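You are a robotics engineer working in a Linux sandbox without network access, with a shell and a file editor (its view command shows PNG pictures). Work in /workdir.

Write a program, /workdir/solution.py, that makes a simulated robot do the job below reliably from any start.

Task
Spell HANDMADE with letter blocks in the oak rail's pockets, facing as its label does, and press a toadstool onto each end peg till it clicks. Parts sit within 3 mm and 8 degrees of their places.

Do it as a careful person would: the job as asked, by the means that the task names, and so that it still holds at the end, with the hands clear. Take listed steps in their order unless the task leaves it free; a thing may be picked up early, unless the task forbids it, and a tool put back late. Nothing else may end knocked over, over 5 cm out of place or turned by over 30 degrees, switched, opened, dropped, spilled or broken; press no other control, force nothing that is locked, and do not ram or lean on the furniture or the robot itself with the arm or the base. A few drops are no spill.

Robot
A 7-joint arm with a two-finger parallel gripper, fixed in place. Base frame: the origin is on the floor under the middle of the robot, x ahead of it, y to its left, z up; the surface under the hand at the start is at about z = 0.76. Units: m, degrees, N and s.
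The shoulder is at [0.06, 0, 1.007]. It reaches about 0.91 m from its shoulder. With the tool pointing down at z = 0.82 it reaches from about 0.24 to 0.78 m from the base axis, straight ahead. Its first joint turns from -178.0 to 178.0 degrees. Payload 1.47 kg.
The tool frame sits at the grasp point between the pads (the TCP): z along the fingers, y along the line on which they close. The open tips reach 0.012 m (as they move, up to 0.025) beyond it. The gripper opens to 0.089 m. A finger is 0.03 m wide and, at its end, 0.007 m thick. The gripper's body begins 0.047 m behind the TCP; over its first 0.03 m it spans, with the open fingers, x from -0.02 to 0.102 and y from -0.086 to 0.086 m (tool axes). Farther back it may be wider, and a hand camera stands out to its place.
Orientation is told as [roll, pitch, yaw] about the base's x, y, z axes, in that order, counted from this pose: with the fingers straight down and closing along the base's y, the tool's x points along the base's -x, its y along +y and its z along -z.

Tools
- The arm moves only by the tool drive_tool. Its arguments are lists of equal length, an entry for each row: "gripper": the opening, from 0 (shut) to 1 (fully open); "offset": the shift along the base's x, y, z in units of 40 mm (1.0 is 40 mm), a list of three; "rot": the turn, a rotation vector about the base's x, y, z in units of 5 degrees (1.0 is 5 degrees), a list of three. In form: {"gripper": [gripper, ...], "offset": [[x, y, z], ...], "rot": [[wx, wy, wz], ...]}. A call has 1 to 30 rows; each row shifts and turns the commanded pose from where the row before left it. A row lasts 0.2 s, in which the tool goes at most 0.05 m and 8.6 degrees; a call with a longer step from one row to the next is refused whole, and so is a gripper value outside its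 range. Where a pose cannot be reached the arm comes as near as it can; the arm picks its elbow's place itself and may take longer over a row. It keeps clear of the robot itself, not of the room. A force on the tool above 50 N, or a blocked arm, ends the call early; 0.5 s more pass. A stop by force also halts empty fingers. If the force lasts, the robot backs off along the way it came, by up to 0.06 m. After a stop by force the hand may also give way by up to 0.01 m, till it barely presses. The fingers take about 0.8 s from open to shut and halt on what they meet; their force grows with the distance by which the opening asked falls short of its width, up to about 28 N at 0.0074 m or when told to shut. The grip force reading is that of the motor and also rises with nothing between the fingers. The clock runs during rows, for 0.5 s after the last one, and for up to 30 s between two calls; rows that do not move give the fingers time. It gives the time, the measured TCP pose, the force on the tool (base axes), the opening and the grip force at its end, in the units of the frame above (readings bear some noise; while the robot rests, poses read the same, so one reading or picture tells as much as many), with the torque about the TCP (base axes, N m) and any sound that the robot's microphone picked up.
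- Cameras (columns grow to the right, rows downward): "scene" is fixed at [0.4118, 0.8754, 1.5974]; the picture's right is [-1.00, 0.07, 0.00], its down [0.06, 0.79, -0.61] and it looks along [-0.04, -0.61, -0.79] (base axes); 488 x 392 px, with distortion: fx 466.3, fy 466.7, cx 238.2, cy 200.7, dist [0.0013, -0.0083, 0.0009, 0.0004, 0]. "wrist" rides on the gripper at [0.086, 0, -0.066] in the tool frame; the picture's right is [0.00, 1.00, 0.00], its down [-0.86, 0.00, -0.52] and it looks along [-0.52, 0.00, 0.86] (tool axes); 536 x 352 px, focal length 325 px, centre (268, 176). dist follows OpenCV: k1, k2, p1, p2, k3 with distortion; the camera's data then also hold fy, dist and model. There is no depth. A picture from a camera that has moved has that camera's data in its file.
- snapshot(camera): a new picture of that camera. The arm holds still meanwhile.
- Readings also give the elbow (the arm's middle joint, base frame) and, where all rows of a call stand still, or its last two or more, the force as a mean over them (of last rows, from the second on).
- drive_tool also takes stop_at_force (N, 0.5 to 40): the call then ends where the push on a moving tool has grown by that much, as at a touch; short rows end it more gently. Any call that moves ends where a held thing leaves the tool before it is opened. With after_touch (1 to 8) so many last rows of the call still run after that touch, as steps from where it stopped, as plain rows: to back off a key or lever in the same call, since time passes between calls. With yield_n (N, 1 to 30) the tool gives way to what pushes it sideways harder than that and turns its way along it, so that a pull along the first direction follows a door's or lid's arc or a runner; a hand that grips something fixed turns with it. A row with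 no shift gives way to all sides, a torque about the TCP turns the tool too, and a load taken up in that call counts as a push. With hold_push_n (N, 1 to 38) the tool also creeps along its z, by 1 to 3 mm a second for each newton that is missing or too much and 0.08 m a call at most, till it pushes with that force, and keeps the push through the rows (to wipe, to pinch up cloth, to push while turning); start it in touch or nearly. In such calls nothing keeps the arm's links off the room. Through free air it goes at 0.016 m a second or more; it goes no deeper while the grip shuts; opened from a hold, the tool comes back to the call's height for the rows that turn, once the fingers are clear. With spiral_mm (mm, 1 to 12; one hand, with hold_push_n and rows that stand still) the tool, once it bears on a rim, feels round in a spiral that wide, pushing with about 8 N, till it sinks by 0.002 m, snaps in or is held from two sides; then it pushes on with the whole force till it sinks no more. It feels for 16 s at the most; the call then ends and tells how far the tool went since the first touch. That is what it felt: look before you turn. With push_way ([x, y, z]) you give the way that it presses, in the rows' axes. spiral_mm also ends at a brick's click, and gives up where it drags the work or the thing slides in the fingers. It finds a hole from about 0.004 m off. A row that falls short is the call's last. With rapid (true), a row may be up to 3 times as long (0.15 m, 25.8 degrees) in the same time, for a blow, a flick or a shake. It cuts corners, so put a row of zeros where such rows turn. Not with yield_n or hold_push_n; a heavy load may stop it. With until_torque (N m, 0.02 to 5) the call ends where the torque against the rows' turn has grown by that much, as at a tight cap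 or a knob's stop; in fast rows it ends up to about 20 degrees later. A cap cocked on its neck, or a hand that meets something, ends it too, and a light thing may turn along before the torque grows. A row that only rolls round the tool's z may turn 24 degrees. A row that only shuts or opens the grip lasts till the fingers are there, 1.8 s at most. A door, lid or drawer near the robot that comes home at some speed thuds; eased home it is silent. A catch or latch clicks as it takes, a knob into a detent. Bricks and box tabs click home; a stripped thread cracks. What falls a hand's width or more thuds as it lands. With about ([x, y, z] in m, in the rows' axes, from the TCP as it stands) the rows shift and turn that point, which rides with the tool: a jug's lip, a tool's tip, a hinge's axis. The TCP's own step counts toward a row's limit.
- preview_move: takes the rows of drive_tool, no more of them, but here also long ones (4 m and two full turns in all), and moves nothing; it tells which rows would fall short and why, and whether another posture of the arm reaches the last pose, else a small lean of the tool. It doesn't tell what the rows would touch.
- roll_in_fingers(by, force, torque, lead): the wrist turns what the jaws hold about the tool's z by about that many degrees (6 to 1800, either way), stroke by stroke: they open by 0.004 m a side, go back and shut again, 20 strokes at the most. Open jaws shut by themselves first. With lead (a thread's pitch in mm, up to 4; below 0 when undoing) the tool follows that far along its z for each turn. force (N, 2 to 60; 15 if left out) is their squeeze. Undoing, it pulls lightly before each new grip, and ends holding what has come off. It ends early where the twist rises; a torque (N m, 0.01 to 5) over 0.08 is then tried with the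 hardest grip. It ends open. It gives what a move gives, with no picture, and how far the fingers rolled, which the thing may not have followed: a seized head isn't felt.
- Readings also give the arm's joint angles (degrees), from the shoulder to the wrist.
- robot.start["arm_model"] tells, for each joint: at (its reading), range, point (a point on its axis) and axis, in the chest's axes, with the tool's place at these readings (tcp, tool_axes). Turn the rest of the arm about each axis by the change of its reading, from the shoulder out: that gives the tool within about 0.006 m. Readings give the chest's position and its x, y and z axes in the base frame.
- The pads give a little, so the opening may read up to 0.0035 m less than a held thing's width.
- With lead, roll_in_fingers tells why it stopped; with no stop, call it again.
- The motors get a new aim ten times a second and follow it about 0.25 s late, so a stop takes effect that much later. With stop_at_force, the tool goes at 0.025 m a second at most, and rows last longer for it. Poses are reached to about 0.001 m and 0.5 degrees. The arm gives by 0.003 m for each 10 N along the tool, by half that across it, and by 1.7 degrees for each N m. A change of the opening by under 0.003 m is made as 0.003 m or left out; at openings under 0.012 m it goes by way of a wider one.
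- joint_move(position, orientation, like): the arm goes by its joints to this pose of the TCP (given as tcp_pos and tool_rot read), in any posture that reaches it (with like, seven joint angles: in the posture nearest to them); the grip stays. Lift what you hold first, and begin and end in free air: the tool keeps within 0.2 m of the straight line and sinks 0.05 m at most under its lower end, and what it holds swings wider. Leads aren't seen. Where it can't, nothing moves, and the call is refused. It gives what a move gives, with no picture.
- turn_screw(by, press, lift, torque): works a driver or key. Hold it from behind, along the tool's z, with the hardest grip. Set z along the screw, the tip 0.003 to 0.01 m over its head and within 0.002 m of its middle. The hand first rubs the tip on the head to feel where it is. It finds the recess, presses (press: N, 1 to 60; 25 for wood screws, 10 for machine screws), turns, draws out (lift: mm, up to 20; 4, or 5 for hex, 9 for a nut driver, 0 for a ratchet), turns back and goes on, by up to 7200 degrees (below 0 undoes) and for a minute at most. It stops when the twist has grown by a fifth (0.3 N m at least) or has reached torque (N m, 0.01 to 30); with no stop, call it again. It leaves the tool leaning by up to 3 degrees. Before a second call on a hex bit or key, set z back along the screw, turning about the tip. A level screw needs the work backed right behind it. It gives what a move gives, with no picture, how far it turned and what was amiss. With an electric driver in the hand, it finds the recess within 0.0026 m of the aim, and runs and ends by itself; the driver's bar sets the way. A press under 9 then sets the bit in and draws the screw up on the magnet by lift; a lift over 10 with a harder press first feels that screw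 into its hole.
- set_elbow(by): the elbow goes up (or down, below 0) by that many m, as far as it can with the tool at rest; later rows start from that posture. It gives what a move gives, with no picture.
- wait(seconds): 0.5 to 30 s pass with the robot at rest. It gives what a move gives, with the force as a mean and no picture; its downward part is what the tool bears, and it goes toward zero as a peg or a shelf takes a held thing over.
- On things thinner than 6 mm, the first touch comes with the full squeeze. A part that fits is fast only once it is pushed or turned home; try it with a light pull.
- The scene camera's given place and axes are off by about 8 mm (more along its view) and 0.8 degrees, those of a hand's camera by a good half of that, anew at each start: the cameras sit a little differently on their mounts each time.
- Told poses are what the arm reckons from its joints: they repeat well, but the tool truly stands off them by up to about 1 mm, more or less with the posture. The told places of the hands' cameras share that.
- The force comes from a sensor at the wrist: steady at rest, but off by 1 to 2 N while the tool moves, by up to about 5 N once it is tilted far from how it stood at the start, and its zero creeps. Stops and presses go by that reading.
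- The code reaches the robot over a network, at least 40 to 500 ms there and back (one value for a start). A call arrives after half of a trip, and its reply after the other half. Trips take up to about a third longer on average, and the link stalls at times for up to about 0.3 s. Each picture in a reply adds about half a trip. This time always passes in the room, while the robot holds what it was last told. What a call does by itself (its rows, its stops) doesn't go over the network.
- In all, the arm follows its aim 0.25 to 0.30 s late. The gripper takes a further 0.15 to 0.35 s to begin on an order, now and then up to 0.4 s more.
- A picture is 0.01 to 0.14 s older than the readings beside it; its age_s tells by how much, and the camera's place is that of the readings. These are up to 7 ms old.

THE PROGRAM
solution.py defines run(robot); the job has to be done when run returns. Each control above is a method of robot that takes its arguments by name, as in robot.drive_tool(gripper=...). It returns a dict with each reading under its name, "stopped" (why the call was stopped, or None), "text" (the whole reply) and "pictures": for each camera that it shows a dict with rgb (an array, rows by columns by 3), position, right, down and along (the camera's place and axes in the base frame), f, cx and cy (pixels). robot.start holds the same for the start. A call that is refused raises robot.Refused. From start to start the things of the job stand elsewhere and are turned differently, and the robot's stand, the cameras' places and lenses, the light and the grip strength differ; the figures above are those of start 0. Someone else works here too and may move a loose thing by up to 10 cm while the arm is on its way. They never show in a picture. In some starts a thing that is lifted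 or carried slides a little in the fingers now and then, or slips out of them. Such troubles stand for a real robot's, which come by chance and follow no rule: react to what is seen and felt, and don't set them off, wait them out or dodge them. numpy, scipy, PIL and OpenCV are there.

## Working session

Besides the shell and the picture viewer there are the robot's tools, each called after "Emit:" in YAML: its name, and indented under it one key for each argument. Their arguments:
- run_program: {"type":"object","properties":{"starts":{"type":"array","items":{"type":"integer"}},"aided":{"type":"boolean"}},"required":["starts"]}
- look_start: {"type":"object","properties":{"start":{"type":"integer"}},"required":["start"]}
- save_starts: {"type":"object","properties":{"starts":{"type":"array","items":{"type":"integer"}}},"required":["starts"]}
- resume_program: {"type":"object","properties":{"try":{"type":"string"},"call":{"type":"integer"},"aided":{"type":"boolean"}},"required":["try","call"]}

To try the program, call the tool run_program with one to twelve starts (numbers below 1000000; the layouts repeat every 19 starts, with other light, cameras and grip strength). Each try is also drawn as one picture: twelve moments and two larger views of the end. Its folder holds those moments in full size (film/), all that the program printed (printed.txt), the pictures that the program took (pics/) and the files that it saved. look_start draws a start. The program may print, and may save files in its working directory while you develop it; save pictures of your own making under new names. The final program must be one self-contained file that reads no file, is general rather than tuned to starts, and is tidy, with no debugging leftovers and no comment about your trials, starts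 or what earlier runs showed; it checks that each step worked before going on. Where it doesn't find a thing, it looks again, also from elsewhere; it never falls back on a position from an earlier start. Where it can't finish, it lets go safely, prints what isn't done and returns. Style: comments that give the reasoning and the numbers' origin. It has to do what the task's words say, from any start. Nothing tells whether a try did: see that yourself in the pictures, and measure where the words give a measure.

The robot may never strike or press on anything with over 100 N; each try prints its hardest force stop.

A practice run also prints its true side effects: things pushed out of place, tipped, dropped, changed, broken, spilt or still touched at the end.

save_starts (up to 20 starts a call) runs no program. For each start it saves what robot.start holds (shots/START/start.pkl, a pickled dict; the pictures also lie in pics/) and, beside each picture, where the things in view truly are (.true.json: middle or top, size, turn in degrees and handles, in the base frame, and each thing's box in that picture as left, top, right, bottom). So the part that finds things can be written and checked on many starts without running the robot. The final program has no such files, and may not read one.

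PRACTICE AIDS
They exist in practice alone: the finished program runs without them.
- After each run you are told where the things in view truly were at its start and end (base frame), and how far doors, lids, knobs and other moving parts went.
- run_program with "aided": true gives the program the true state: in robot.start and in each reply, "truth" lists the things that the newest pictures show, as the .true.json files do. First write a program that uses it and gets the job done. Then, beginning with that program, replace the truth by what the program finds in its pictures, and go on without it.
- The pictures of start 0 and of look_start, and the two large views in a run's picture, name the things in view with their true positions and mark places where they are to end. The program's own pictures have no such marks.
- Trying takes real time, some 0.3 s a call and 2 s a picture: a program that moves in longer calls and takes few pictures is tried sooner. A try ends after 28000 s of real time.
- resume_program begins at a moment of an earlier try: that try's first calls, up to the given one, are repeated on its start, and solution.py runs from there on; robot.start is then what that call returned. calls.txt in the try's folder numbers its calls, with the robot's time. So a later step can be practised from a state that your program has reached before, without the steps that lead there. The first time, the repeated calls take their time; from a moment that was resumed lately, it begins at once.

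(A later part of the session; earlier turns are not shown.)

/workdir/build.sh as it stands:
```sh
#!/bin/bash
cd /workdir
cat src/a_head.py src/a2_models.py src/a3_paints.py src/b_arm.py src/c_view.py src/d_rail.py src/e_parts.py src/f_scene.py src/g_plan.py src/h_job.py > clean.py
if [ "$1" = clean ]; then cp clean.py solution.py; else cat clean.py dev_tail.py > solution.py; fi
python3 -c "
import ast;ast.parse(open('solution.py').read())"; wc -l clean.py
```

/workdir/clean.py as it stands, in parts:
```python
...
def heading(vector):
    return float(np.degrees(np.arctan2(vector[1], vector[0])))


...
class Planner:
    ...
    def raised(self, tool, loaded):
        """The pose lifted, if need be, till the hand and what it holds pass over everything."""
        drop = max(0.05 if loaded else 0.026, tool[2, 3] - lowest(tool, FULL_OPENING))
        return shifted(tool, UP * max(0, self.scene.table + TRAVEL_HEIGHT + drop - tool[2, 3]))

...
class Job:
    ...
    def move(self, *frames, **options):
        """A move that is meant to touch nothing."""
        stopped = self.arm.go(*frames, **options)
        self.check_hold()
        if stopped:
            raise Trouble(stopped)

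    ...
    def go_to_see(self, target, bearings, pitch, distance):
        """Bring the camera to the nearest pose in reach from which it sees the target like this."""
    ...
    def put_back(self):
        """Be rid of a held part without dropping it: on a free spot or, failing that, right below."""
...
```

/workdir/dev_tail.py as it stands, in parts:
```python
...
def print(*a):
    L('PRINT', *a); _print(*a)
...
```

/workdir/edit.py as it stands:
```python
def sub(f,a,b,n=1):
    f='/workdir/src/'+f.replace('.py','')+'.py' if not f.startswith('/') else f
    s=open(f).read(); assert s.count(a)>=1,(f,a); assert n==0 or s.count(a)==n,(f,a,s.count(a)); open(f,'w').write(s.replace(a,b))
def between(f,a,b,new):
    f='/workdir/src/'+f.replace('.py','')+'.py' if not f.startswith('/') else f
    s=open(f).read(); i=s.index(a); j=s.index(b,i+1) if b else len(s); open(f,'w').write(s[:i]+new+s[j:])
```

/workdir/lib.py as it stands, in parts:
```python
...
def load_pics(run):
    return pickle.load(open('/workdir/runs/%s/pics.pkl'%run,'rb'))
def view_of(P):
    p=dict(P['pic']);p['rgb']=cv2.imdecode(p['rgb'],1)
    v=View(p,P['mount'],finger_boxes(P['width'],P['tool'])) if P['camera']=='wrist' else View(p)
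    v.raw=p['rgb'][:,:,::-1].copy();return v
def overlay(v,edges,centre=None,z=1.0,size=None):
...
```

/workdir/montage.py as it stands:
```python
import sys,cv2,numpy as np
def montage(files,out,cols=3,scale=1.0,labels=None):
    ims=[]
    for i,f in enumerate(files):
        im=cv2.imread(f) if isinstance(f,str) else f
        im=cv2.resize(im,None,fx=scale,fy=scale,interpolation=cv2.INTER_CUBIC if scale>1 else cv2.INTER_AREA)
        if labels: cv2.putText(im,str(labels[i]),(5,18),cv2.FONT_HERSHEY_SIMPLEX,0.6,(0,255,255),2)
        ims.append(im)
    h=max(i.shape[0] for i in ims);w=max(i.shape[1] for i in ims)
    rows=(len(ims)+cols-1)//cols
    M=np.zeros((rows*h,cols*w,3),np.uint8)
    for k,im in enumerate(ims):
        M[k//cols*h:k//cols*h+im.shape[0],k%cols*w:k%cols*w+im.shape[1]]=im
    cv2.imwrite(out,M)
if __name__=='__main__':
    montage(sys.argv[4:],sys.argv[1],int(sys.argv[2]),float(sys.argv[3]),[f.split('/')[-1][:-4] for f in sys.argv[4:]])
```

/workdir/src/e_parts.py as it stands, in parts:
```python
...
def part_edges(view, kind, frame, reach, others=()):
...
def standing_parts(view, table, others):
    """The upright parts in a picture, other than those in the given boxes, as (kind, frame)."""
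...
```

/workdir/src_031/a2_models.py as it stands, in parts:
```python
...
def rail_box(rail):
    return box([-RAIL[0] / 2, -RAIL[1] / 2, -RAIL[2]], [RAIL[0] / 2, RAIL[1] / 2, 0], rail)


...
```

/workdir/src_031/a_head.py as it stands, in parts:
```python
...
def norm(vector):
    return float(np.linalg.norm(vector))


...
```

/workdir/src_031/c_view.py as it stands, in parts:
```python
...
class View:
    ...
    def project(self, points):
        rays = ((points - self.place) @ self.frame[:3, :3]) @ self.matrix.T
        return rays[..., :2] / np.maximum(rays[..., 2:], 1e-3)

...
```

```bash
cd /workdir && cat src/a_head.py src/a2_models.py src/b_arm.py
```

```text
import collections
import contextlib
import functools
import itertools

import cv2
import numpy as np
from scipy.spatial.transform import Rotation

# ---------------------------------------------------------------- geometry helpers

UP = np.array([0.0, 0.0, 1.0])
DOWN = np.diag([-1.0, 1.0, -1.0])   # tool axes at roll = pitch = yaw = 0


def turn(vector):
    """Rotation matrix of a rotation vector given in degrees."""
    return cv2.Rodrigues(np.radians(np.asarray(vector, float)))[0]


def turn_of(matrix):
    return Rotation.from_matrix(matrix).as_rotvec(degrees=True)


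def rot_x(angle):
    return turn([angle, 0, 0])


def rot_y(angle):
    return turn([0, angle, 0])


def rot_z(angle):
    return turn([0, 0, angle])


def pose(axes=np.eye(3), place=(0, 0, 0)):
    matrix = np.eye(4)
    matrix[:3, :3], matrix[:3, 3] = axes, place
    return matrix


def inverse(frame):
    return pose(frame[:3, :3].T, -frame[:3, :3].T @ frame[:3, 3])


def apply(frame, points):
    return np.asarray(points, float) @ frame[:3, :3].T + frame[:3, 3]


def shifted(frame, by):
    return pose(frame[:3, :3], frame[:3, 3] + by)


def norm(vector):
    return float(np.linalg.norm(vector))


def unit(vectors):
    return vectors / np.maximum(np.linalg.norm(vectors, axis=-1, keepdims=True), 1e-12)


def heading(vector):
    return float(np.degrees(np.arctan2(vector[1], vector[0])))


def angle_between(a, b):
    return float(np.degrees(np.arccos(np.clip(unit(a) @ unit(b), -1, 1))))


def turn_between(a, b):
    """Degrees by which one frame is turned against another."""
    return norm(turn_of(a[:3, :3].T @ b[:3, :3]))


def levelling(axis, goal):
    """The shortest turn that takes one direction into another."""
    return turn(unit(np.cross(axis, goal)) * angle_between(axis, goal))


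# ---------------------------------------------------------------- the things of the job
# Sizes are in metres and are the parts' own, measured from close-up pictures.

WORD = "HANDMADE"
TOADSTOOL = "toadstool"
TABLE_Z = 0.76                               # from the task; the survey refines it

# Rail frame: middle of its top face, x in reading direction, the label on the -y side.
RAIL = np.array([0.46, 0.07, 0.04])
POCKET = np.array([0.0356, 0.0236, 0.012])
POCKET_X = (np.arange(8) - 3.5) * 0.044
PEG_X, PEG_HEIGHT = (-0.203, 0.203), 0.011

# Block frame: its middle, z up, the front letter on the -y face. Edges are eased by about 1 mm.
BLOCK = np.array([0.034, 0.022, 0.05])
CORNERS = np.array(list(itertools.product((-1, 1), repeat=3)))
BLOCK_HULL = np.concatenate([CORNERS * (BLOCK / 2 - 0.0009 * (1 - axis)) for axis in np.eye(3)])

# Toadstool frame: half way up its axis. The cap is a short drum, from its rim up to its dome.
CAP_RADIUS, FOOT_RADIUS, NECK_RADIUS, TOADSTOOL_HEIGHT = 0.019, 0.0113, 0.0096, 0.047
RIM_Z, DOME_Z, TOP_Z = 0.001, 0.0062, 0.0232

# The ten places as (kind, pose in the rail's frame), in the order of the task.
SLOTS = [(letter, pose(place=[x, 0, BLOCK[2] / 2 - POCKET[2]])) for letter, x in zip(WORD, POCKET_X)]
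SLOTS += [(TOADSTOOL, pose(place=[x, 0, TOADSTOOL_HEIGHT / 2])) for x in PEG_X]


def lathe(profile, count=32):
    angles = np.linspace(0, 2 * np.pi, count, endpoint=False)
    return np.array([[r * np.cos(a), r * np.sin(a), z] for r, z in profile for a in angles])


CAP_PROFILE = [(CAP_RADIUS, RIM_Z)] + [(CAP_RADIUS * np.cos(a), DOME_Z + (TOP_Z - DOME_Z) * np.sin(a))
                                       for a in np.radians([0, 12, 24, 36, 48, 60, 72, 86])]
CAP_HULL = lathe(CAP_PROFILE)
STEM_HULL = lathe([(FOOT_RADIUS - 0.0008, -TOADSTOOL_HEIGHT / 2), (FOOT_RADIUS, 0.0008 - TOADSTOOL_HEIGHT / 2),
                   (NECK_RADIUS, RIM_Z)])


def block_skin():
    """Points spread over the painted surface, and for each its outward normal times its area."""
    cells = (np.arange(6) + 0.5) / 6 - 0.5
    spots = list(itertools.product(range(3), (-1, 1), cells, cells))
    return (np.array([np.roll([side / 2, u, v], axis) * BLOCK for axis, side, u, v in spots]),
            np.array([np.roll([side, 0, 0], axis) * BLOCK.prod() / BLOCK[axis] / 36 for axis, side, _, _ in spots]))


def lathe_skin(profile):
    rings = lathe(profile, 20).reshape(-1, 20, 3)
    a, b = rings[:-1], rings[1:]
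    c, d = np.roll(a, -1, axis=1), np.roll(b, -1, axis=1)
    return ((a + b + c + d) / 4).reshape(-1, 3), (np.cross(d - a, b - c) / 2).reshape(-1, 3)


SKINS = collections.defaultdict(block_skin, {
    TOADSTOOL: lathe_skin([(NECK_RADIUS, RIM_Z)] + CAP_PROFILE),
    "stem": lathe_skin([(0, -TOADSTOOL_HEIGHT / 2), *zip(np.linspace(FOOT_RADIUS, NECK_RADIUS, 5),
                                                         np.linspace(-TOADSTOOL_HEIGHT / 2, RIM_Z, 5))])})


def box(low, high, frame=np.eye(4)):
    """A solid as (frame at its middle, half sizes)."""
    low, high = np.minimum(low, high), np.maximum(low, high)
    return frame @ pose(place=(low + high) / 2), (high - low) / 2


def rail_box(rail):
    return box([-RAIL[0] / 2, -RAIL[1] / 2, -RAIL[2]], [RAIL[0] / 2, RAIL[1] / 2, 0], rail)


def solids(kind, frame):
    if kind != TOADSTOOL:
        return [(frame, BLOCK / 2)]
    # Three turned boxes come near enough to the round cap.
    side, top = 0.8 * CAP_RADIUS, TOADSTOOL_HEIGHT / 2
    cap = [box([-side, -side, RIM_Z], [side, side, top - 0.003], frame @ pose(rot_z(a))) for a in (0, 30, 60)]
    return cap + [box([-0.009, -0.009, -top], [0.009, 0.009, top], frame)]


def hull_points(kind):
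    """The points that a part can rest on. On its head, a toadstool rests 4 mm short of its dome's top."""
    if kind != TOADSTOOL:
        return BLOCK_HULL
    return np.minimum(np.concatenate([CAP_HULL, STEM_HULL]), [1, 1, TOP_Z - 0.004])


def fingertip(opening):
    """How far the tips stand beyond the TCP: they swing on 55 mm links (25 mm shut, 12 mm open)."""
    return 0.0255 - 0.055 + np.sqrt(0.055 ** 2 - (opening / 2 - 0.009) ** 2)


# Tip, shank, knuckle and link of a finger as (thickness, from, to behind the tip).
FINGER = ((0.007, 0, 0.018), (0.0125, 0.018, 0.040), (0.021, 0.040, 0.055), (0.04, 0.055, 0.09))
# The same with its steps filled in, since an edge that passes close by would catch on them.
PADDED_FINGER = ((0.008, 0, 0.007), (0.0125, 0.007, 0.022), (0.017, 0.022, 0.036), (0.021, 0.036, 0.055),
                 (0.04, 0.055, 0.09))


def finger_boxes(opening, tool=np.eye(4), shape=FINGER):
    tip = fingertip(opening)
    return [box([-0.015, side * opening / 2, tip - far], [0.015, side * (opening / 2 + thick), tip - near], tool)
            for side in (-1, 1) for thick, near, far in shape]


# ---------------------------------------------------------------- the arm

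FULL_OPENING = 0.089
CAMERA = np.array([0.086, 0, -0.066])   # its place on the tool; it looks 31.2 degrees off the fingers
ROW_SHIFT, ROW_TURN = 0.045, 8.0   # a little under the limits of a row (0.05 m, 8.6 degrees)


class Trouble(Exception):
    """A step didn't work out; the part is looked for and tried again."""


class Stuck(Trouble):
    """Trying again at once wouldn't help; it may once other parts are out of the way."""


class FellShort(Trouble):
    """The arm couldn't follow its rows."""


class Arm:
    """Moves the tool, and knows where it can go."""

    def __init__(self, robot):
        self.robot = robot
        self.reply = robot.start
        self.opening = FULL_OPENING
        self.clicks = 0
        # Link lengths from the arm's own model: points 1, 3, 5 are shoulder, elbow and wrist.
        model = robot.start["arm_model"]
        points, last_axis = np.array(model["point"]), np.array(model["axis"][6])
        self.shoulder = points[1] + robot.start["chest position"]
        self.stretch = norm(points[3] - points[1]) + norm(points[5] - points[3])
        hand = np.array(model["tcp"]) - points[5]
        self.hand_length = abs(hand @ last_axis)
        self.hand_offset = norm(np.cross(hand, last_axis))

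    @property
    def tool(self):
        axes = Rotation.from_euler("xyz", self.reply["tool_rot"], degrees=True).as_matrix()
        return pose(axes @ DOWN, self.reply["tcp_pos"])

    @property
    def width(self):
        return self.reply["gripper_width"]

    @property
    def push(self):
        return norm(self.reply["wrist_force"])

    def polar(self, frame):
        """A pose as radius, bearing, height, lean (2) and twist about the shoulder's axis.

        The last joint has its stops where the twist is 0 or -360, so paths that are
        straight in these numbers neither cross the stops nor cut in toward the base."""
        offset = frame[:3, 3] - self.shoulder
        bearing = heading(offset)
        axes = rot_z(-bearing) @ frame[:3, :3]
        lean = levelling(-UP, axes[:, 2])
        twist = heading((lean.T @ axes @ DOWN)[:, 0]) % 360 - 360
        return np.array([norm(offset[:2]), bearing, frame[2, 3], *turn_of(lean)[:2], twist])

    def from_polar(self, numbers):
        radius, bearing, height, lean_x, lean_y, twist = numbers
        place = self.shoulder * [1, 1, 0] + rot_z(bearing) @ [radius, 0, height]
        return pose(rot_z(bearing) @ turn([lean_x, lean_y, 0]) @ rot_z(twist) @ DOWN, place)

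    def slack(self, frame):
        """Distance from the shoulder to the wrist, and how much of the stretch that leaves."""
        along = frame[:3, 2]
        flange = frame[:3, 3] - self.hand_length * along - self.shoulder
        axial = flange @ along
        span = np.hypot(axial, norm(flange - axial * along) - self.hand_offset)
        return span, self.stretch - span

    def reaches(self, frame, spare=0.008):
        span, left = self.slack(frame)
        radius, _, _, _, _, twist = self.polar(frame)
        return left > spare and span > 0.19 and radius > 0.2 and -338 < twist < -22

    def rows(self, here, frames, step, spin_step=ROW_TURN):
        """Rows that lead from one pose through the others."""
        offsets, turns = [], []
        for goal in frames:
            a, b = self.polar(here), self.polar(goal)
            count = max(1, int(norm(goal[:3, 3] - here[:3, 3]) / step))
            while True:
                way = [here] + [self.from_polar(a + (b - a) * k / count) for k in range(1, count)] + [goal]
                shifts = [q[:3, 3] - p[:3, 3] for p, q in zip(way, way[1:])]
                spins = [turn_of(q[:3, :3] @ p[:3, :3].T) for p, q in zip(way, way[1:])]
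                if max(map(norm, shifts)) <= step and max(map(norm, spins)) <= spin_step:
                    break
                count += 1
            offsets += [(shift / 0.04).tolist() for shift in shifts]
            turns += [(spin / 5).tolist() for spin in spins]
            here = goal
        return offsets, turns

    def drive(self, offsets, turns, **options):
        grip = [float(np.clip(self.opening / FULL_OPENING, 0, 1))] * len(offsets)
        self.reply = self.robot.drive_tool(gripper=grip, offset=offsets, rot=turns, **options)
        self.clicks += "snap" in self.reply["text"] or "click" in self.reply["text"]
        if "out of reach" in self.reply["text"] or "robot's body" in str(self.reply["stopped"]):
            raise FellShort("the arm couldn't go all the way")
        return self.reply["stopped"]

    def go(self, *frames, opening=None, step=ROW_SHIFT, **options):
        """Move through the poses and come to rest; returns None, or why the move ended early.

        Rows count from the pose that was read, so a move also makes up for the last one's error."""
        if opening is not None:
            self.opening = opening
        offsets, turns = (rows + [[0, 0, 0]] for rows in self.rows(self.tool, frames, step))
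        for first in range(0, len(offsets), 30):
            stopped = self.drive(offsets[first:first + 30], turns[first:first + 30], **options)
            if stopped:
                return stopped
        return None

    def nudge(self, by):
        """Shift the commanded pose; against something firm, that changes the push instead of the place."""
        self.drive([(by / 4 / 0.04).tolist()] * 4, [[0, 0, 0]] * 4)

    def grip(self, opening):
        self.opening = opening
        self.drive([[0, 0, 0]], [[0, 0, 0]])

    def straighten(self):
        """Take the posture that `polar` and `slack` reckon with: elbow up, last joint half way between its stops."""
        bearing = float(self.polar(self.tool)[1])
        for radius in (0.42, 0.42, 0.5, 0.35):
            goal = self.from_polar([radius, bearing, TABLE_Z + 0.32, 0, 0, -180])
            angles = Rotation.from_matrix(goal[:3, :3] @ DOWN).as_euler("xyz", degrees=True)
            try:
                self.reply = self.robot.joint_move(position=goal[:3, 3].tolist(), orientation=angles.tolist(),
                                                   like=[bearing, -11, 0, 110, 0, 81, 0])
                return
            except self.robot.Refused:
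                # With the elbow far out to one side, the hand would swing too wide on the way.
                self.reply = self.robot.set_elbow(by=0.3)

    def could_go(self, *frames):
        """Asks the robot, which also knows its joints' stops and its own body."""
        offsets, turns = self.rows(self.tool, frames, 0.15, 25.0)
        if len(offsets) > 30:
            return False
        try:
            reply = self.robot.preview_move(gripper=[1.0] * len(offsets), offset=offsets, rot=turns)
        except self.robot.Refused:
            return False
        return "row" not in str(reply.get("would fall short"))


def camera_aim(target, bearing, pitch, distance):
    """Tool pose that puts the target in the middle of the wrist picture.

    The camera looks toward `bearing`, `pitch` degrees off straight down."""
    axes = rot_z(bearing) @ DOWN @ rot_y(31.2 - pitch)
    sight = axes @ [-0.518, 0, 0.855]
    return pose(axes, np.asarray(target) - distance * sight - axes @ CAMERA)
```

```bash
cd /workdir && ls runs/020_start116; cat > t44.py <<'E'
from lib import *
from montage import montage
run='020_start116'
P=load_pics(run); mount=P[14]['mount']; rail=P[14]['rail']
print([(k,np.round(f[:3,3],3),h) for k,f,s,h in P[14]['parts']])
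ims=[];labs=[]
for n,p in enumerate(P[:14]):
    if n<2: continue
    p['mount']=mount; v=view_of(p); F=standing_parts(v,rail[2,3]-.04,[rail_box(rail)])
    for k,g in F:
        if norm(g[:2,3]-[.44,.12])<.04:
            print(n,k,g[:3,3]); ims.append(overlay(v,part_edges(v,k,g,2),v.project(g[:3,3]),2.5,(300,260))); labs.append('%d %s'%(n,k))
montage(ims,'v/a.png',4,1.0,labs)
E
python3 t44.py
```

```text
calls.txt
film
film.png
log.txt
pics
pics.pkl
printed.txt
solution.py
[('H', array([0.45, 0.1 , 0.79]), False), ('D', array([0.57, 0.14, 0.79]), False), ('A', array([0.34, 0.26, 0.79]), False), ('M', array([0.44, 0.35, 0.79]), False), ('toadstool', array([0.37, 0.19, 0.78]), False), ('N', array([0.29, 0.29, 0.79]), False), ('F', array([0.19, 0.3 , 0.79]), False), ('E', array([0.27, 0.2 , 0.79]), False), ('D', array([0.13, 0.4 , 0.79]), False), ('W', array([0.04, 0.52, 0.79]), False), ('A', array([0.11, 0.55, 0.79]), False), ('toadstool', array([0.07, 0.62, 0.78]), False)]
2 H [0.45 0.1  0.78]
3 H [0.45 0.1  0.78]
4 toadstool [0.44 0.12 0.78]
7 H [0.45 0.1  0.78]
9 H [0.45 0.1  0.78]
13 H [0.45 0.1  0.78]
```

View /workdir/v/a.png

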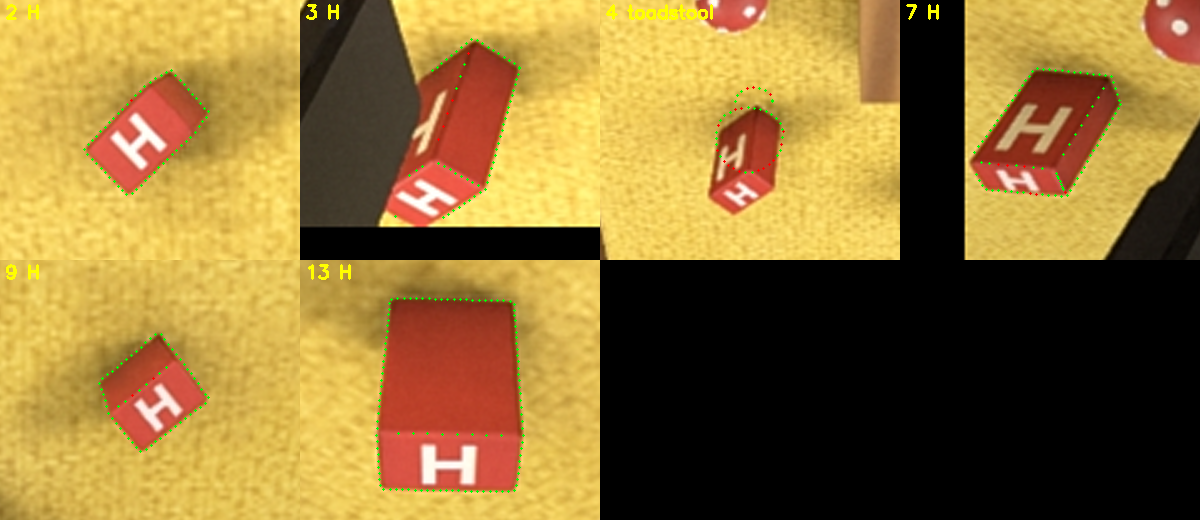

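```bash
cd /workdir && cat src/g_plan.py && cat dev_tail.py chk.py
```

```text
# ---------------------------------------------------------------- planning a grasp

PAD = 0.010          # the middle of the pads lies this far beyond the TCP
TRAVEL_HEIGHT = 0.10  # over the table: 13 mm more than a toadstool on its peg, the tallest thing on the way
HOVER = 0.065        # this far back from its grasp, a part is in the middle of the wrist picture
SINK = 0.005         # in laying a part down the tips may come first; it then settles by 3 mm at the most
OUT_OF_REACH = -1.0  # in place of a clearance
# Shifts of the tool along its x and z for awkward grasps: off to one side, or with the very tips.
OFFSETS = ((0, 0), (0.007, 0), (-0.007, 0), (0, -0.007))
# Gripper body, camera and wrist in the tool's frame, from the task's figures and the scene picture.
BODY = [box([-0.02, -0.05, -0.077], [0.02, 0.05, -0.047]), box([0.02, -0.02, -0.10], [0.104, 0.02, -0.047]),
        box([-0.045, -0.065, -0.28], [0.045, 0.065, -0.077])]


def surface(solid, spacing):
    frame, half = solid
    grid = np.stack(np.meshgrid(*(np.linspace(-h, h, int(2 * h / spacing) + 2) for h in half)), -1).reshape(-1, 3)
    return apply(frame, grid[(abs(grid) > half - 1e-9).any(axis=1)])


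@functools.lru_cache(maxsize=None)
def hand_points(opening):
    return np.concatenate([surface(solid, 0.008) for solid in finger_boxes(opening, shape=PADDED_FINGER)]
                          + [surface(solid, 0.02) for solid in BODY])


def clearance(points, obstacles, table):
    """The least distance of the points from the table and the boxes, counted up to 20 mm."""
    least = min(0.02, points[:, 2].min() - table)
    points = points[points[:, 2] < table + TRAVEL_HEIGHT + 0.02]
    for frame, half in obstacles if len(points) else ():
        near = np.linalg.norm(points - frame[:3, 3], axis=1) < norm(half) + 0.02
        if near.any():
            least = min(least, box_distance(points[near], (frame, half)).min())
    return least


def backed(tool, distance):
    return tool @ pose(place=[0, 0, -distance])


def lean_of(frame):
    """Degrees between a frame's z axis and the vertical, be it up or down."""
    return float(np.degrees(np.arccos(min(1.0, abs(frame[2, 2])))))


def lean_cost(tool):
    """Beyond 40 degrees the hand's body comes down among the parts."""
    return (lean_of(tool) + max(0, lean_of(tool) - 40)) / 10


def lowest(tool, opening):
    return (hand_points(opening) @ tool[2, :3]).min() + tool[2, 3]


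def rests(kind, hold, width, more):
    """How a part can be put on the table with level jaws: its axes, up to a turn about the vertical.

    `more` is the number of moves that may follow: with none it has to stand, with one it may
    lie, with two it may also be on its head."""
    closing = hold[:3, 1]
    if not more:
        ups = [UP]
    elif kind == TOADSTOOL:
        # It comes to lie on rim and foot, 71 degrees over; let go at 80 degrees it tips that way too.
        ups = [turn(unit(closing * [1, 1, 0]) * tilt) @ UP for tilt in (71, -71, 80, -80)]
    else:
        ups = [side * axis for axis in np.eye(3)[:2] for side in (1, -1)]
    turns = [levelling(up, UP) for up in ups] + [rot_x(180)] * (more > 1)
    return [axes for axes in turns if abs(axes[2] @ closing) < 0.2 and axes[2] @ hold[:3, 2] < -0.3
            and lowest(resting(kind, axes, (0, 0), 0) @ hold, width) > 0.002 - SINK * bool(more)]


Plan = collections.namedtuple("Plan", "hold width opening goal slot")   # hold: the tool in the part's frame


class Planner:
    """Finds one hold that serves both to pick a part up and to put it down."""

    def __init__(self, arm, scene):
        self.arm, self.scene = arm, scene

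    def raised(self, tool, loaded):
        """The pose lifted, if need be, till the hand and what it holds pass over everything."""
        drop = max(0.05 if loaded else 0.026, tool[2, 3] - lowest(tool, FULL_OPENING))
        return shifted(tool, UP * max(0, self.scene.table + TRAVEL_HEIGHT + drop - tool[2, 3]))

    def room(self, tool, width, opening, obstacles):
        """Clearance of the hand at a pose and on its way there."""
        if not all(map(self.arm.reaches, (tool, self.raised(tool, True), self.raised(backed(tool, HOVER), False)))):
            return OUT_OF_REACH
        stations = [(tool, width)] + [(backed(tool, distance), opening) for distance in (0, 0.015, 0.035, HOVER)]
        points = np.concatenate([apply(frame, hand_points(gap)) for frame, gap in stations])
        return clearance(points, obstacles, self.scene.table)

    def over_clutter(self, tool):
        """Share of the hand that hangs low over anything but bare cloth, where unknown things may stand."""
        points = apply(tool, hand_points(FULL_OPENING))
        return np.mean((points[:, 2] < self.scene.table + 0.07) & ~self.scene.on_cloth(points))

    def grasps(self, part, leans, offsets):
        """Tool poses with the pads on the part and the tips off the table, as (cost, tool, width)."""
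        axes, middle, cap = part.frame[:3, :3], part.frame[:3, 3], []
        if part.kind == TOADSTOOL:
            # From above, the pads can take only the cap's drum, or the foot of one that has tumbled.
            slanted = lean_of(part.frame) > 10
            level = unit(np.cross(UP, axes[:, 2])) if slanted else axes[:, 0]
            handles = [(2 * CAP_RADIUS, 0.003)] + [(0.022, -0.018)] * int(axes[2, 2] < 0.5)
            closings = [(turn(axes[:, 2] * a) @ level, width, middle + z * axes[:, 2])
                        for a in range(0, 360, 180 if slanted else 20) for width, z in handles]
            cap = solids(part.kind, part.frame)[:-1]
        else:
            # The pads take the half that is to be the upper one, so the tips stay clear of the rail.
            upper = middle + 0.0135 * (axes[:, 2] if axes[2, 2] > -0.5 else UP)
            closings = [(side * axes[:, k], BLOCK[k], upper if k < 2 else middle) for k in range(3) for side in (1, -1)]
        for (closing, width, pad), lean, (x, z) in itertools.product(closings, leans, offsets):
            if abs(closing[2]) > 0.65:
                continue
            along = turn(closing * lean) @ unit(closing * closing[2] - UP)
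            tool = pose(np.column_stack([np.cross(closing, along), closing, along]), pad - PAD * along)
            # 2.5 mm nearer to the camera, a block's far edge is in the picture too.
            tool = tool @ pose(place=[x - 0.0025 * (part.kind != TOADSTOOL), 0, z])
            tool = shifted(tool, UP * max(0, self.scene.table + 0.004 - lowest(tool, width)))
            across, _, ahead = apply(inverse(tool), pad)
            if abs(across) > 0.012 or ahead > fingertip(width) - 0.005:
                continue
            if not cap or width > CAP_RADIUS * 1.5 or clearance(apply(tool, hand_points(width)), cap,
                                                                self.scene.table) > 0.002:
                yield lean_cost(tool) + 300 * np.hypot(x, z), tool, width

    def holds(self, part, grasps):
        """Those of the grasps that are clear where the part is now, as (cost, hold, width, opening)."""
        obstacles, found = self.scene.obstacles(part), []
        for cost, tool, width in grasps:
            # Something unseen may be in the way: another lean is tried first, then another pair of faces.
            failed = [other for other in self.scene.failed_grasps
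                      if norm((tool - other)[:3, 3]) < 0.025 and abs(tool[:3, 1] @ other[:3, 1]) > 0.9]
            if len(failed) >= 3:
                continue
            cost += 10 * self.over_clutter(tool) + sum(1 + 2 * (turn_between(tool, other) < 8) for other in failed)
            # 8 mm of play on each side, or less where the neighbours stand close.
            for play in (0.016, 0.012, 0.008):
                room = self.room(tool, width, width + play, obstacles)
                if room > 0.002:
                    tight = (0.016 - play) * 200 + 500 * max(0, 0.007 - room)
                    found.append((cost + tight, inverse(part.frame) @ tool, width, width + play))
                if room > 0.007 or room == OUT_OF_REACH:
                    break
        return found

    def workable(self, part, options):
        """Of the (cost, plan), those whose way down is clear too, the cheapest first."""
        obstacles, refused = self.scene.obstacles(part), []
        for _, plan in sorted(options, key=lambda option: option[0]):
            ends = part.frame @ plan.hold, plan.goal @ plan.hold
            if any(norm((a - b)[:3, 3]) < 0.02 and turn_between(a, b) < 4 for a in ends for b in refused):
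                continue
            end = shifted(ends[1], UP * SINK * (plan.goal[2, 2] < 0.9))
            if self.room(end, plan.width, plan.width + 0.012, obstacles) < 0.002:
                continue
            # A leaning hand may bring the wrist to its stops, which only the robot itself knows well.
            for tool in ends:
                if lean_of(tool) > 12 and not self.arm.could_go(self.raised(tool, True), tool, backed(tool, HOVER)):
                    refused.append(tool)
                    break
            else:
                yield plan
            if len(refused) > 30:
                return

    def upright_holds(self, part):
        return self.holds(part, self.grasps(part, range(-30, 31, 5), [(0, 0)])) if part.frame[2, 2] > 0.9 else []

    def homeward(self, part, home):
        options = [(cost, Plan(*hold, home, None)) for cost, *hold in self.upright_holds(part)]
        return next(self.workable(part, options), None)

    def direct(self, part, slot):
        """Straight to its place on the rail."""
        rail, options = self.scene.rail, []
        for cost, hold, width, opening in self.upright_holds(part):
            for yaw in range(0, 360, 20) if part.kind == TOADSTOOL else (0,):
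                goal = rail @ SLOTS[slot][1] @ pose(rot_z(yaw))
                # The camera should stand over the rail, where bare pockets or an end show the rail's place.
                camera_side = (inverse(rail) @ goal @ hold)[0, 0]
                wanted = np.sign(SLOTS[slot][1][0, 3]) if part.kind == TOADSTOOL else 1
                extra = 3 * (1 - abs(camera_side)) + 0.7 * (1 - wanted * camera_side)
                options.append((cost + extra, Plan(hold, width, opening, goal, slot)))
        return next(self.workable(part, options), None)

    def free_spots(self, part, count=8):
        """Bare cloth within easy reach as (cost, place): near the part, and well away from other things."""
        disc = lathe([(0.012, 0), (0.026, 0), (0.04, 0)], 12)
        bearing = heading(part.frame[:3, 3] - self.arm.shoulder)
        spots = np.array([self.arm.shoulder * [1, 1, 0] + rot_z(bearing + a) @ [r, 0, self.scene.table + 0.02]
                          for r in np.arange(0.34, 0.63, 0.02) for a in np.arange(-90, 91, 2.0)])
        spots = spots[self.scene.on_cloth(spots[:, None] + disc).mean(axis=1) > 0.97]
        room = np.min([box_distance(spots, solid) for solid in self.scene.obstacles(part)], axis=0)
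        costs = 6 * np.linalg.norm(spots - part.frame[:3, 3], axis=1) + 100 * np.maximum(0, 0.075 - room)
        chosen = []
        for k in np.argsort(costs):
            if len(chosen) < count and room[k] > 0.04 and all(norm(spots[k] - s) > 0.04 for _, s in chosen):
                chosen.append((costs[k], spots[k]))
        return chosen

    def ways_down(self, part, holds, more):
        """Plans for putting the part on a free spot."""
        spots, options = self.free_spots(part), []
        for cost, hold, width, opening in holds:
            for axes, (spot_cost, spot) in itertools.product(rests(part.kind, hold, width, more), spots):
                # Standing, it is best turned as it will be in the rail. Lying, it is best across the
                # arm's reach: the wrist is then neither too near nor too far when the hand leans.
                across = heading(spot - self.arm.shoulder) + 90 - heading(axes[:, 2])
                best, weight = (across, 4) if more else (heading(self.scene.rail[:3, 0]), 1)
                for off in range(0, 360, 30):
                    goal = resting(part.kind, rot_z(best + off) @ axes, spot, self.scene.table)
                    extra = spot_cost + lean_cost(goal @ hold) + weight * abs(np.sin(np.radians(off)))
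                    options.append((cost + extra, Plan(hold, width, opening, goal, None)))
        return self.workable(part, options)

    def route(self, part, more):
        """The first move of a row of 1 + `more` that leave the part standing on a free spot."""
        grasps = [(cost, tool, width) for cost, tool, width in self.grasps(part, range(-70, 71, 5), OFFSETS)
                  if rests(part.kind, inverse(part.frame) @ tool, width, more)]
        holds = sorted(self.holds(part, grasps), key=lambda hold: hold[0])[:80]
        here, dead_ends = part.frame, []
        for plan in self.ways_down(part, holds, more):
            if any(norm((plan.goal - end)[:3, 3]) < 0.02 and turn_between(plan.goal, end) < 45 for end in dead_ends):
                continue
            part.frame = plan.goal
            onward = not more or self.route(part, more - 1)
            part.frame = here
            if onward:
                return plan
            dead_ends.append(plan.goal)
            if len(dead_ends) > 10:
                break
        return None

    def detour(self, part):
        """The shortest route comes first, so each move brings the end nearer."""
        routes = (self.route(part, more) for more in range(1 if part.frame[2, 2] > 0.9 else 3))
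        return next(filter(None, routes), None)

    def way_back(self):
        """Somewhere to put the held part down as it is held."""
        part, width = self.scene.held, round(self.arm.width, 3)
        held = [(0, inverse(self.scene.in_hand), width, width + 0.012)]
        return next((plan for more in range(3) for plan in self.ways_down(part, held, more)), None)


# ================= development logging =================
import pickle, time, traceback
_log = open('log.txt', 'w'); _pics = []
np.set_printoptions(suppress=True, precision=2, linewidth=220)
_NAMES = {'red':'H','blue':'A','green':'N','orange':'D','purple':'M','pink':'E','teal':'F','black':'W','wooden':'toadstool'}
_print = print
_state = {}
def L(*a):
    _print(*a, file=_log, flush=True)
def print(*a):
    L('PRINT', *a); _print(*a)
def _rel(frame):
    sc = _state['job'].scene
    f = inverse(sc.rail) @ frame if sc.rail is not None else frame
    return '%s%s' % (np.round(f[:3, 3] * 1000, 1), np.round(turn_of(f[:3, :3]), 1))
def _wrap(cls, name, before=None, after=None):
    f = getattr(cls, name)
    def g(self, *a, **k):
        if before: before(self, *a, **k)
        r = f(self, *a, **k)
        if after: after(self, r, *a, **k)
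        return r
    setattr(cls, name, g)
def _drove(arm, r, offsets, turns, **k):
    sc = _state['job'].scene; rp = arm.reply; _state['calls'] += 1
    extra = [l for l in rp['text'].split('\n') if l.startswith(('heard', 'out of'))]
    L('    go t=%.1f n=%d %s' % (rp['time'], len(offsets), k or ''), 'tcp', np.round(arm.tool[:3, 3] * 1000, 1), 'F', rp['wrist_force'], 'w', rp['gripper_width'], 'J', np.round(rp['joint angles'])[[2, 4, 6]].astype(int),
      ('held ' + _rel(arm.tool @ sc.in_hand)) if sc.held else '', (r or '')[:110], *extra)
_drive = Arm.drive
def _drive2(arm, offsets, turns, **k):
    r = 'RAISED'
    try:
        r = _drive(arm, offsets, turns, **k); return r
    finally: _drove(arm, r, offsets, turns, **k)
Arm.drive = _drive2
class _Robot:
    def __init__(s, r): s._r = r
    def __getattr__(s, n): return getattr(s._r, n)
    def snapshot(s, camera):
        r = s._r.snapshot(camera=camera); _state['truth'] = r.get('truth', [])
        job = _state['job']; sc = job.scene
        p = dict(r['pictures'][camera]); p['rgb'] = cv2.imencode('.png', np.asarray(p['rgb']))[1]
        _pics.append(dict(camera=camera, pic=p, truth=r.get('truth'), tool=job.arm.tool, width=job.arm.width, mount=sc.mount, rail=sc.rail,
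                          parts=[(q.kind, q.frame, q.slot, q is sc.held) for q in sc.parts], in_hand=sc.in_hand))
        L('  PIC', len(_pics) - 1, camera)
        return r
def _true(kind, frame):
    c = [t for t in _state.get('truth') or [] if ('letter' in t['name'] or 'toad' in t['name']) and _NAMES[t['name'].split()[0]] == kind]
    if not c: return ''
    t = min(c, key=lambda t: norm(t['centre'] - frame[:3, 3]))
    return 'err %s yaw %.0f/%.0f tilt %.0f/%s' % (np.round((frame[:3, 3] - t['centre']) * 1000, 1), heading(frame[:3, 0]), t['yaw'], angle_between(frame[:3, 2], UP), t.get('tilt'))
def _parts(sc):
    for p in sc.parts:
        e = letter_evidence(p.readings)
        L('   part', p.kind, p.slot, _rel(p.frame), 'margin %.2f' % (e[0] - e[1:].max()), 'd %.2f' % p.distance)
def _railfit(sc, r, views, guess, reaches):
    L('    railfit', _rel(r[0]), 'share %.2f n %d cross %.2f n %d worth %d' % (r[1].sum() / max(len(r[1]), 1), len(r[1]), r[2].sum() / max(len(r[2]), 1), len(r[2]), r[3]))
_wrap(Scene, 'fit_rail', after=_railfit)
def _held_before(sc, view): _state['ih'] = sc.in_hand
def _held(sc, r, view):
    d = sc.in_hand[:3, 3] - _state['ih'][:3, 3]
    L('    held', sc.held.kind, 'slid', np.round(d * 1000, 1), np.round(turn_of(sc.in_hand[:3, :3] @ _state['ih'][:3, :3].T), 1), 'share %.2f' % _state['share'].get(sc.held.frame.tobytes(), -1), _true(sc.held.kind, sc.held.frame))
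_state['share'] = {}
_wrap(Scene, 'fit_held', after=lambda sc, r, *a: _state['share'].update({r[0].tobytes(): r[1]}))
_wrap(Scene, 'follow_held', _held_before, _held)
_wrap(Scene, 'take', lambda sc, part: _state.update(ih=inverse(sc.arm.tool) @ part.frame), _held)
def _fp_before(sc, view): _state['before'] = list(sc.parts)
def _fp(sc, r, view):
    for p in _state['before']:
        if p not in sc.parts: L('    GONE', p.kind, p.slot, _rel(p.frame))
    for p in sc.parts:
        if p not in _state['before']: L('    NEW', p.kind, _rel(p.frame))
_wrap(Scene, 'follow_parts', _fp_before, _fp)
_wrap(Job, 'survey', after=lambda j, r: (L('SURVEY rail', j.scene.rail[:3, 3] * 1000, heading(j.scene.rail[:3, 0]), 'mount', j.scene.mount[:3, 3] * 1000, turn_of(j.scene.mount[:3, :3])), _parts(j.scene)))
_wrap(Job, 'fill', before=lambda j, slot: L('FILL', slot, SLOTS[slot][0], 'cpu %.0f' % time.process_time()))
_wrap(Job, 'pick', before=lambda j, part, plan: L(' PICK', part.kind, _rel(part.frame), 'lean %.0f->%.0f' % (lean_of(part.frame @ plan.hold), lean_of(plan.goal @ plan.hold)), 'w', plan.width, plan.opening, 'tilt %.0f->%.0f' % (angle_between(part.frame[:3, 2], UP), angle_between(plan.goal[:3, 2], UP)), 'goal', _rel(plan.goal), plan.slot, 'cpu %.0f' % time.process_time()))
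for _n in ('insert', 'press_on', 'set_down', 'release', 'search', 'find_rail_again', 'inspect', 'press_on_top', 'examine', 'put_back', 'straighten', 'restore'):
    if hasattr(Job, _n): _wrap(Job, _n, before=lambda j, *a, _n=_n, **k: L(' ' + _n.upper()))
_fit_part = fit_part
def fit_part(views, kind, frame, sigma, reaches=(4, 3, 2), *a, **k):
    r = _fit_part(views, kind, frame, sigma, reaches, *a, **k)
    import sys
    who = sys._getframe(1).f_code.co_name
    if who in ('release',): L('   FIT', who, kind, _rel(r[0]), 'moved', np.round((r[0] - frame)[:3, 3] * 1000, 1), 'share %.2f n %d' % r[1:], _true(kind, r[0]))
    return r
def _added(sc, r, kind, frame, views):
    p = sc.parts[-1]
    if len(views) > 1: L('    IDENTIFIED', kind, p.slot, _rel(p.frame), _true(kind, p.frame))
_wrap(Scene, 'add', after=_added)
_wrap(Arm, 'could_go', after=lambda a, r, *f: r or L('    refused', np.round(a.polar(f[1]), 2)))
_wrap(Job, '__init__', after=lambda j, r, robot: _state.update(job=j, calls=0))
_run = run
def run(robot):
    try:
        _run(_Robot(robot))
    except Exception:
        L(traceback.format_exc()); _print(traceback.format_exc()[-600:])
    L('END cpu %.0f' % time.process_time()); _parts(_state['job'].scene)
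    pickle.dump(_pics, open('pics.pkl', 'wb'))
"""summary of runs: chk.py prefix"""
import sys,glob,re
for d in sorted(glob.glob('/workdir/runs/%s*'%sys.argv[1]),key=lambda d:int(d.split('start')[-1])):
    try: L=open(d+'/log.txt').read()
    except Exception: print(d,'no log'); continue
    print(d.split('/')[-1],'pics',L.count('  PIC'),'picks',L.count(' PICK'),'setdown',L.count(' SET_DOWN'),'search',L.count(' SEARCH'),'railagain',L.count('FIND_RAIL'),'top',L.count('PRESS_ON_TOP'),'snap',L.count('heard: snap'),'heard',sorted(set(re.findall('heard: (.*)',L))-{'snap'}),
      'ins tries',[s.split(' RELEASE')[0].count("'stop_at_force': 6") for s in L.split(' INSERT')[1:]],'peg',[s.split(' RELEASE')[0].count("'stop_at_force': 5") for s in L.split(' PRESS_ON\n')[1:]],'TB' if 'Traceback' in L else '',re.findall('END (.*)',L))
```

```bash
cd /workdir && cat src/d_rail.py; cat fault_drop.py fault_mix.py
```

```text
# ---------------------------------------------------------------- seeing the rail

def rectangle(middle_x, size, spacing):
    """Points along a rectangle's sides with their outward normals."""
    rows = []
    for axis, side in itertools.product((0, 1), (-1, 1)):
        length = size[1 - axis] - 0.005
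        for along in np.linspace(-length / 2, length / 2, max(3, int(length / spacing))):
            point, normal = np.array([middle_x, 0.0, 0.0]), np.zeros(3)
            point[axis] += side * size[axis] / 2
            point[1 - axis] += along
            normal[axis] = side
            rows.append(np.r_[point, normal])
    return np.array(rows)


POCKET_RIMS = np.concatenate([rectangle(x, POCKET, 0.004) for x in POCKET_X])
RAIL_RIMS = np.concatenate([POCKET_RIMS, rectangle(0, RAIL, 0.004)])


def rail_edges(view, rail, reach, others=()):
    points, outward = apply(rail, RAIL_RIMS[:, :3]), RAIL_RIMS[:, 3:] @ rail[:3, :3].T
    normals = unit(np.cross(np.cross(UP, outward), points - view.place))
    normals *= np.sign((normals * outward).sum(axis=1))[:, None]
    shown = view.shows(points, others, border=reach + 2, margin=0.002)
    in_pocket = np.arange(len(points)) < len(POCKET_RIMS)
    return Edges(view, points[shown], normals[shown], reach, darker=in_pocket[shown])


def match_rail(view, guess, span, yaws, cell, others=(), margin=0.002):
    """Slide a drawing of the rail over the picture laid flat at the rail's height.

    Pockets count by their dark insides, the outline by any change of colour, the top by
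    being wooden. Returns (score, frame); a whole rail in plain view scores about 1.2."""
    half = np.round((RAIL[:2] / 2 + 0.008) / cell).astype(int)
    x, y = np.meshgrid(*(np.arange(-n, n + 1) * cell for n in half))
    pocket_x = abs(x[..., None] - POCKET_X).min(axis=2)
    pockets = ramp(pocket_x - POCKET[0] / 2, cell, -cell) * ramp(abs(y) - POCKET[1] / 2, cell, -cell)
    top = ramp(abs(x) - RAIL[0] / 2, cell, -cell) * ramp(abs(y) - RAIL[1] / 2, cell, -cell)
    drawings = [-np.gradient(pockets, axis=1), -np.gradient(pockets, axis=0),
                abs(np.gradient(top, axis=1)), abs(np.gradient(top, axis=0)), top - pockets]
    drawings = [(weight * d / abs(d).sum()).astype(np.float32)
                for weight, d in zip((0.5, 0.4, 0.25, 0.4, 0.6), drawings)]
    # Where the picture could show a part of the drawing and doesn't, that counts against the place.
    drawings.append(-0.3 * sum(abs(d) for d in drawings))
    layers = np.dstack([np.log(view.rgb + 0.05), view.paint("wood")])
    valid = view.uncovered(others, margin)
    best = (-np.inf, guess)
    for yaw in yaws:
        plane, extent = guess @ pose(rot_z(yaw)), half * cell + span
        flat = view.flatten(layers, plane, extent, cell)
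        seen = cv2.erode(view.flatten(valid, plane, extent, cell), np.ones((5, 5))) > 0.99
        slopes = [cv2.Sobel(flat[..., :3], -1, *order) / 8 for order in ((1, 0), (0, 1))]
        features = [np.clip(s.mean(axis=2) / 0.1, -1, 1) for s in slopes]
        features += [np.clip(np.linalg.norm(s, axis=2) / 0.15, 0, 1) for s in slopes]
        features += [flat[..., 3], np.float32(1)]
        score = sum(cv2.matchTemplate(f * seen, d, cv2.TM_CCORR) for f, d in zip(features, drawings))
        _, peak, _, at = cv2.minMaxLoc(score)
        if peak > best[0]:
            shift = (np.array(at) - (np.array(score.shape[::-1]) - 1) / 2) * cell
            best = (peak, plane @ pose(place=[*shift, 0]))
    return best


def search_rail(view, level):
    """The best place for the rail anywhere in a picture."""
    middle = view.on_level(view.size / 2, level)
    _, rail = match_rail(view, pose(place=middle), 0.5, np.arange(-90, 90, 3.0), 0.004)
    return match_rail(view, rail, 0.05, np.arange(-3, 3.1, 0.75), 0.002)


def count_pockets(views, rail):
    """One view of a part of the rail can be off by whole pockets; all views together settle it."""
    places = [rail @ pose(place=[k * (POCKET_X[1] - POCKET_X[0]), 0, 0]) for k in range(-3, 4)]
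    return max(places, key=lambda p: sum(match_rail(v, p, 0.018, [0], 0.003, margin=0.007)[0] for v in views))


def sight_rail(view, rail):
    """The rail's frame and edges as one view alone has them.

    A camera that sits nearer or farther than told changes the picture's scale, and the drawing
    may then match half a pocket off. So three heights are tried."""
    starts = [match_rail(view, shifted(rail, UP * height), 0.02, (-1.5, 0, 1.5), 0.0015, margin=0.007)[1]
              for height in (-0.012, 0, 0.012)]
    fits = [fit(start, lambda frame, reach: [rail_edges(view, frame, reach)], freedom((8, 8, 8), (0.7, 0.7, 1.5)),
                (8, 6, 4, 3, 2)) for start in starts + [rail]]
    return max(fits, key=lambda fitted: support(fitted[1])[0] ** 2 * support(fitted[1])[1])


def calibrate(views, rail):
    """Find the rail's pose and the wrist camera's true mount together, from views on all sides.

    The mount's priors are the task's (5 mm, more along its view, and 0.6 degrees). Each view also
    gets a small error of its own, since the arm stands up to 1 mm off the pose that it tells.
    Also returns how many views agree with the result."""
    used, sightings = [], []
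    for view in views:
        seen, edges = sight_rail(view, rail)
        share, count = support(edges)
        if share > 0.6 and count > 70:
            used.append(view)
            sightings.append((edges[0], seen))
    mount, slips = np.eye(4), [np.eye(4) for _ in used]
    sigma = np.r_[freedom((50, 50, 1.0), (0.1, 0.1, 5)), freedom((5, 5, 9), (0.6, 0.6, 0.6)),
                  np.tile(freedom((0.4, 0.4, 0.4), (0.05, 0.05, 0.05)), len(used))]
    state = np.zeros(len(sigma))
    for reach in (None, None, 3, 2, 2) if used else ():
        rows, offsets = [], []
        for k, view in enumerate(used):
            camera = view.told @ mount @ slips[k]
            if reach:
                view.frame = camera
                edges = rail_edges(view, rail, reach)
                seen, gap = rail, 0.0
            else:
                # At first the edges are those of the view's own fit, which may lie many pixels off.
                edges, seen = sightings[k]
                expected = apply(view.frame @ inverse(camera) @ rail @ inverse(seen), edges.points)
                gap = (edges.gradients * (edges.points - expected)).sum(axis=1)
            block = np.zeros((len(edges.points), len(sigma)))
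            block[:, :6] = edges.by_motion(seen[:3, 3], np.eye(3))
            block[:, 6:12] = block[:, 12 + 6 * k:18 + 6 * k] = -edges.by_motion(view.place, view.frame[:3, :3])
            good = edges.found if reach else edges.agreeing()
            rows.append(block[good])
            offsets.append((edges.offsets + gap)[good])
        step = solve(np.concatenate(rows), np.concatenate(offsets), state, sigma, 0.4 if reach else 3.0)
        state += step
        rail = moved(rail, step[:6], np.eye(3))
        mount, *slips = [f @ moved(np.eye(4), s, np.eye(3)) for f, s in zip([mount] + slips, step[6:].reshape(-1, 6))]
    for view in views:
        view.frame = view.told @ mount
    agreeing = sum(support([rail_edges(view, rail, 2)])[0] > 0.7 for view in used)
    return pose(rot_z(heading(rail[:3, 0])), rail[:3, 3]), mount, agreeing


def label_contrast(views, rail, side):
    """How much paler than the bare wood beside it the middle of a long side looks, or None if unseen.

    The label covers +-0.1 m along the rail, from 9 to 33 mm under the top."""
    x, z = np.meshgrid(np.arange(-0.2, 0.2, 0.004), (-0.016, -0.021, -0.026))
    points = apply(rail, np.stack([x, np.full_like(x, side * RAIL[1] / 2), z], axis=-1))
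    middle, beside = [], []
    for view in views:
        facing = unit(view.place - points) @ rail[:3, 1] * side > 0.2
        shown = view.shows(points) & facing
        saturation = view.sample(view.hsv, view.project(points))[..., 1]
        middle += list(saturation[shown & (abs(x) < 0.09)])
        beside += list(saturation[shown & (abs(x) > 0.11)])
    return np.median(beside) - np.median(middle) if min(len(middle), len(beside)) > 40 else None



# ================= fault injection: drops =================
_rng = None
_ONLY = [8, 0, 9, 1]
_drops = collections.Counter()
_drive3 = Arm.drive
def _dropping(arm, offsets, turns, **k):
    global _rng
    job = _state['job']; sc = job.scene
    if _rng is None: _rng = np.random.default_rng(int(abs(sum(job.robot.start['tcp_pos'])) * 1e4) + 1)
    if sc.held and not k and len(offsets) > 9 and arm.tool[2, 3] > 0.89 and _drops[_state['slot']] < 1:
        _drops[_state['slot']] += 1
        n = int(_rng.integers(0, len(offsets) - 3))
        L('DROP', sc.held.kind, 'row', n, 'of', len(offsets))
        g = [0.0] * n + [(arm.width + 0.012) / FULL_OPENING] * 4
        arm.reply = arm.robot.drive_tool(gripper=g, offset=offsets[:n + 4], rot=turns[:n + 4])
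        arm.reply = arm.robot.drive_tool(gripper=[0.0], offset=[[0, 0, 0]], rot=[[0, 0, 0]])
        return 'left'
    return _drive3(arm, offsets, turns, **k)
Arm.drive = _dropping
def _work(self):
    self.attempt('rail', self.survey)
    for _ in range(2):
        for slot in _ONLY:
            _state['slot'] = slot
            for _ in range(TRIES):
                if self.done(slot) or not self.attempt(SLOTS[slot][0], self.fill, slot): break
    self.attempt('table', self.round_up); self.tidy()
    _print('RESULT', [self.done(s) for s in _ONLY])
Job.work = _work
Job.finish = lambda self: self.put_back()

# ================= fault injection: wrong beliefs, a missed click, a toppled spare block =================
_F = dict(rng=None, done=set())
def _once(tag):
    if tag in _F['done']: return False
    _F['done'].add(tag); return True
def _rnd(job):
    if _F['rng'] is None: _F['rng'] = np.random.default_rng(int(abs(sum(job.robot.start['tcp_pos'])) * 1e4) + 2)
    return _F['rng']
def _jolt(job, frame, far, spin):
    r = _rnd(job)
    return pose(rot_z(r.uniform(-spin, spin)) @ frame[:3, :3], frame[:3, 3] + rot_z(r.uniform(0, 360)) @ [r.uniform(0.2, 1) * far, 0, 0])
_insert = Job.insert
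def _insert2(job, plan):
    if plan.slot in (0, 3) and _once(('rail', plan.slot)):
        new = _jolt(job, job.scene.rail, 0.1 if plan.slot == 0 else 0.05, 12); L('FAULT rail', _rel(new)); _print('FAULT rail', _rel(new)); job.scene.move_rail(new)
    return _insert(job, plan)
Job.insert = _insert2
_press = Job.press
def _press2(job):
    if job.scene.held and _once('press'):
        L('FAULT no press'); return False
    return _press(job)
Job.press = _press2
def _topple(job):
    sc = job.scene
    for part in [p for p in sc.parts if p.kind in 'FW']:
        for side in (1, -1):
            way = part.frame[:3, 1] * side
            end = part.frame[:3, 3] + way * 0.05
            if min(box_distance(end, s) for s in sc.obstacles(part)) < 0.04 or not sc.on_cloth(end + way * 0.03): continue
            for yaw in (90, -90):
                t = pose(rot_z(heading(way) + yaw) @ DOWN, part.frame[:3, 3] - way * 0.03 + UP * (0.018 + 0.0255))
                if job.arm.reaches(t) and job.planner.room(t, 0.0, 0.0, sc.obstacles(part)) > 0.003:
                    job.travel(t, 0); job.arm.go(shifted(t, way * 0.05), step=0.006); job.arm.go(shifted(job.arm.tool, UP * 0.08)); L('FAULT toppled', part.kind); _print('FAULT toppled', part.kind)
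                    job.see(part.frame[:3, 3], [0, 90, 180, 270], 25, 0.3)
                    return
def _work(self):
    self.attempt('rail', self.survey)
    for _ in range(2):
        for slot in [0, 1, 2, 3, 8, 9]:
            if slot in (1, 9) and _once(('moved', slot)):
                for p in self.scene.loose(SLOTS[slot][0]):
                    p.frame = _jolt(self, p.frame, 0.1, 40); L('FAULT moved', p.kind, _rel(p.frame))
            for _ in range(TRIES):
                if self.done(slot) or not self.attempt(SLOTS[slot][0], self.fill, slot): break
    self.attempt('topple', _topple, self)
    self.attempt('table', self.round_up); self.tidy()
    _print('RESULT', [self.done(s) for s in [0, 1, 2, 3, 8, 9]])
Job.work = _work
Job.finish = lambda self: self.put_back()
```

```bash
cd /workdir && python3 - <<'E'
from edit import *
sub('h_job','''        self.put_back()
        with contextlib.suppress(Trouble):
            self.move(self.planner.raised(self.arm.tool, True))
        left''','''        """Leave the hand empty and well back from the sign, and say how things stand."""
        rail = self.scene.rail
        self.put_back()
        with contextlib.suppress(Trouble, self.robot.Refused):
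            self.move(self.planner.raised(self.arm.tool, True))
            if rail is not None:
                self.go_to_see(rail[:3, 3], [heading(rail[:3, 1])], 30, 0.42)
        left''')
E
./build.sh && awk 'length>120' clean.py | wc -l
```

```text
2040 clean.py
0
```

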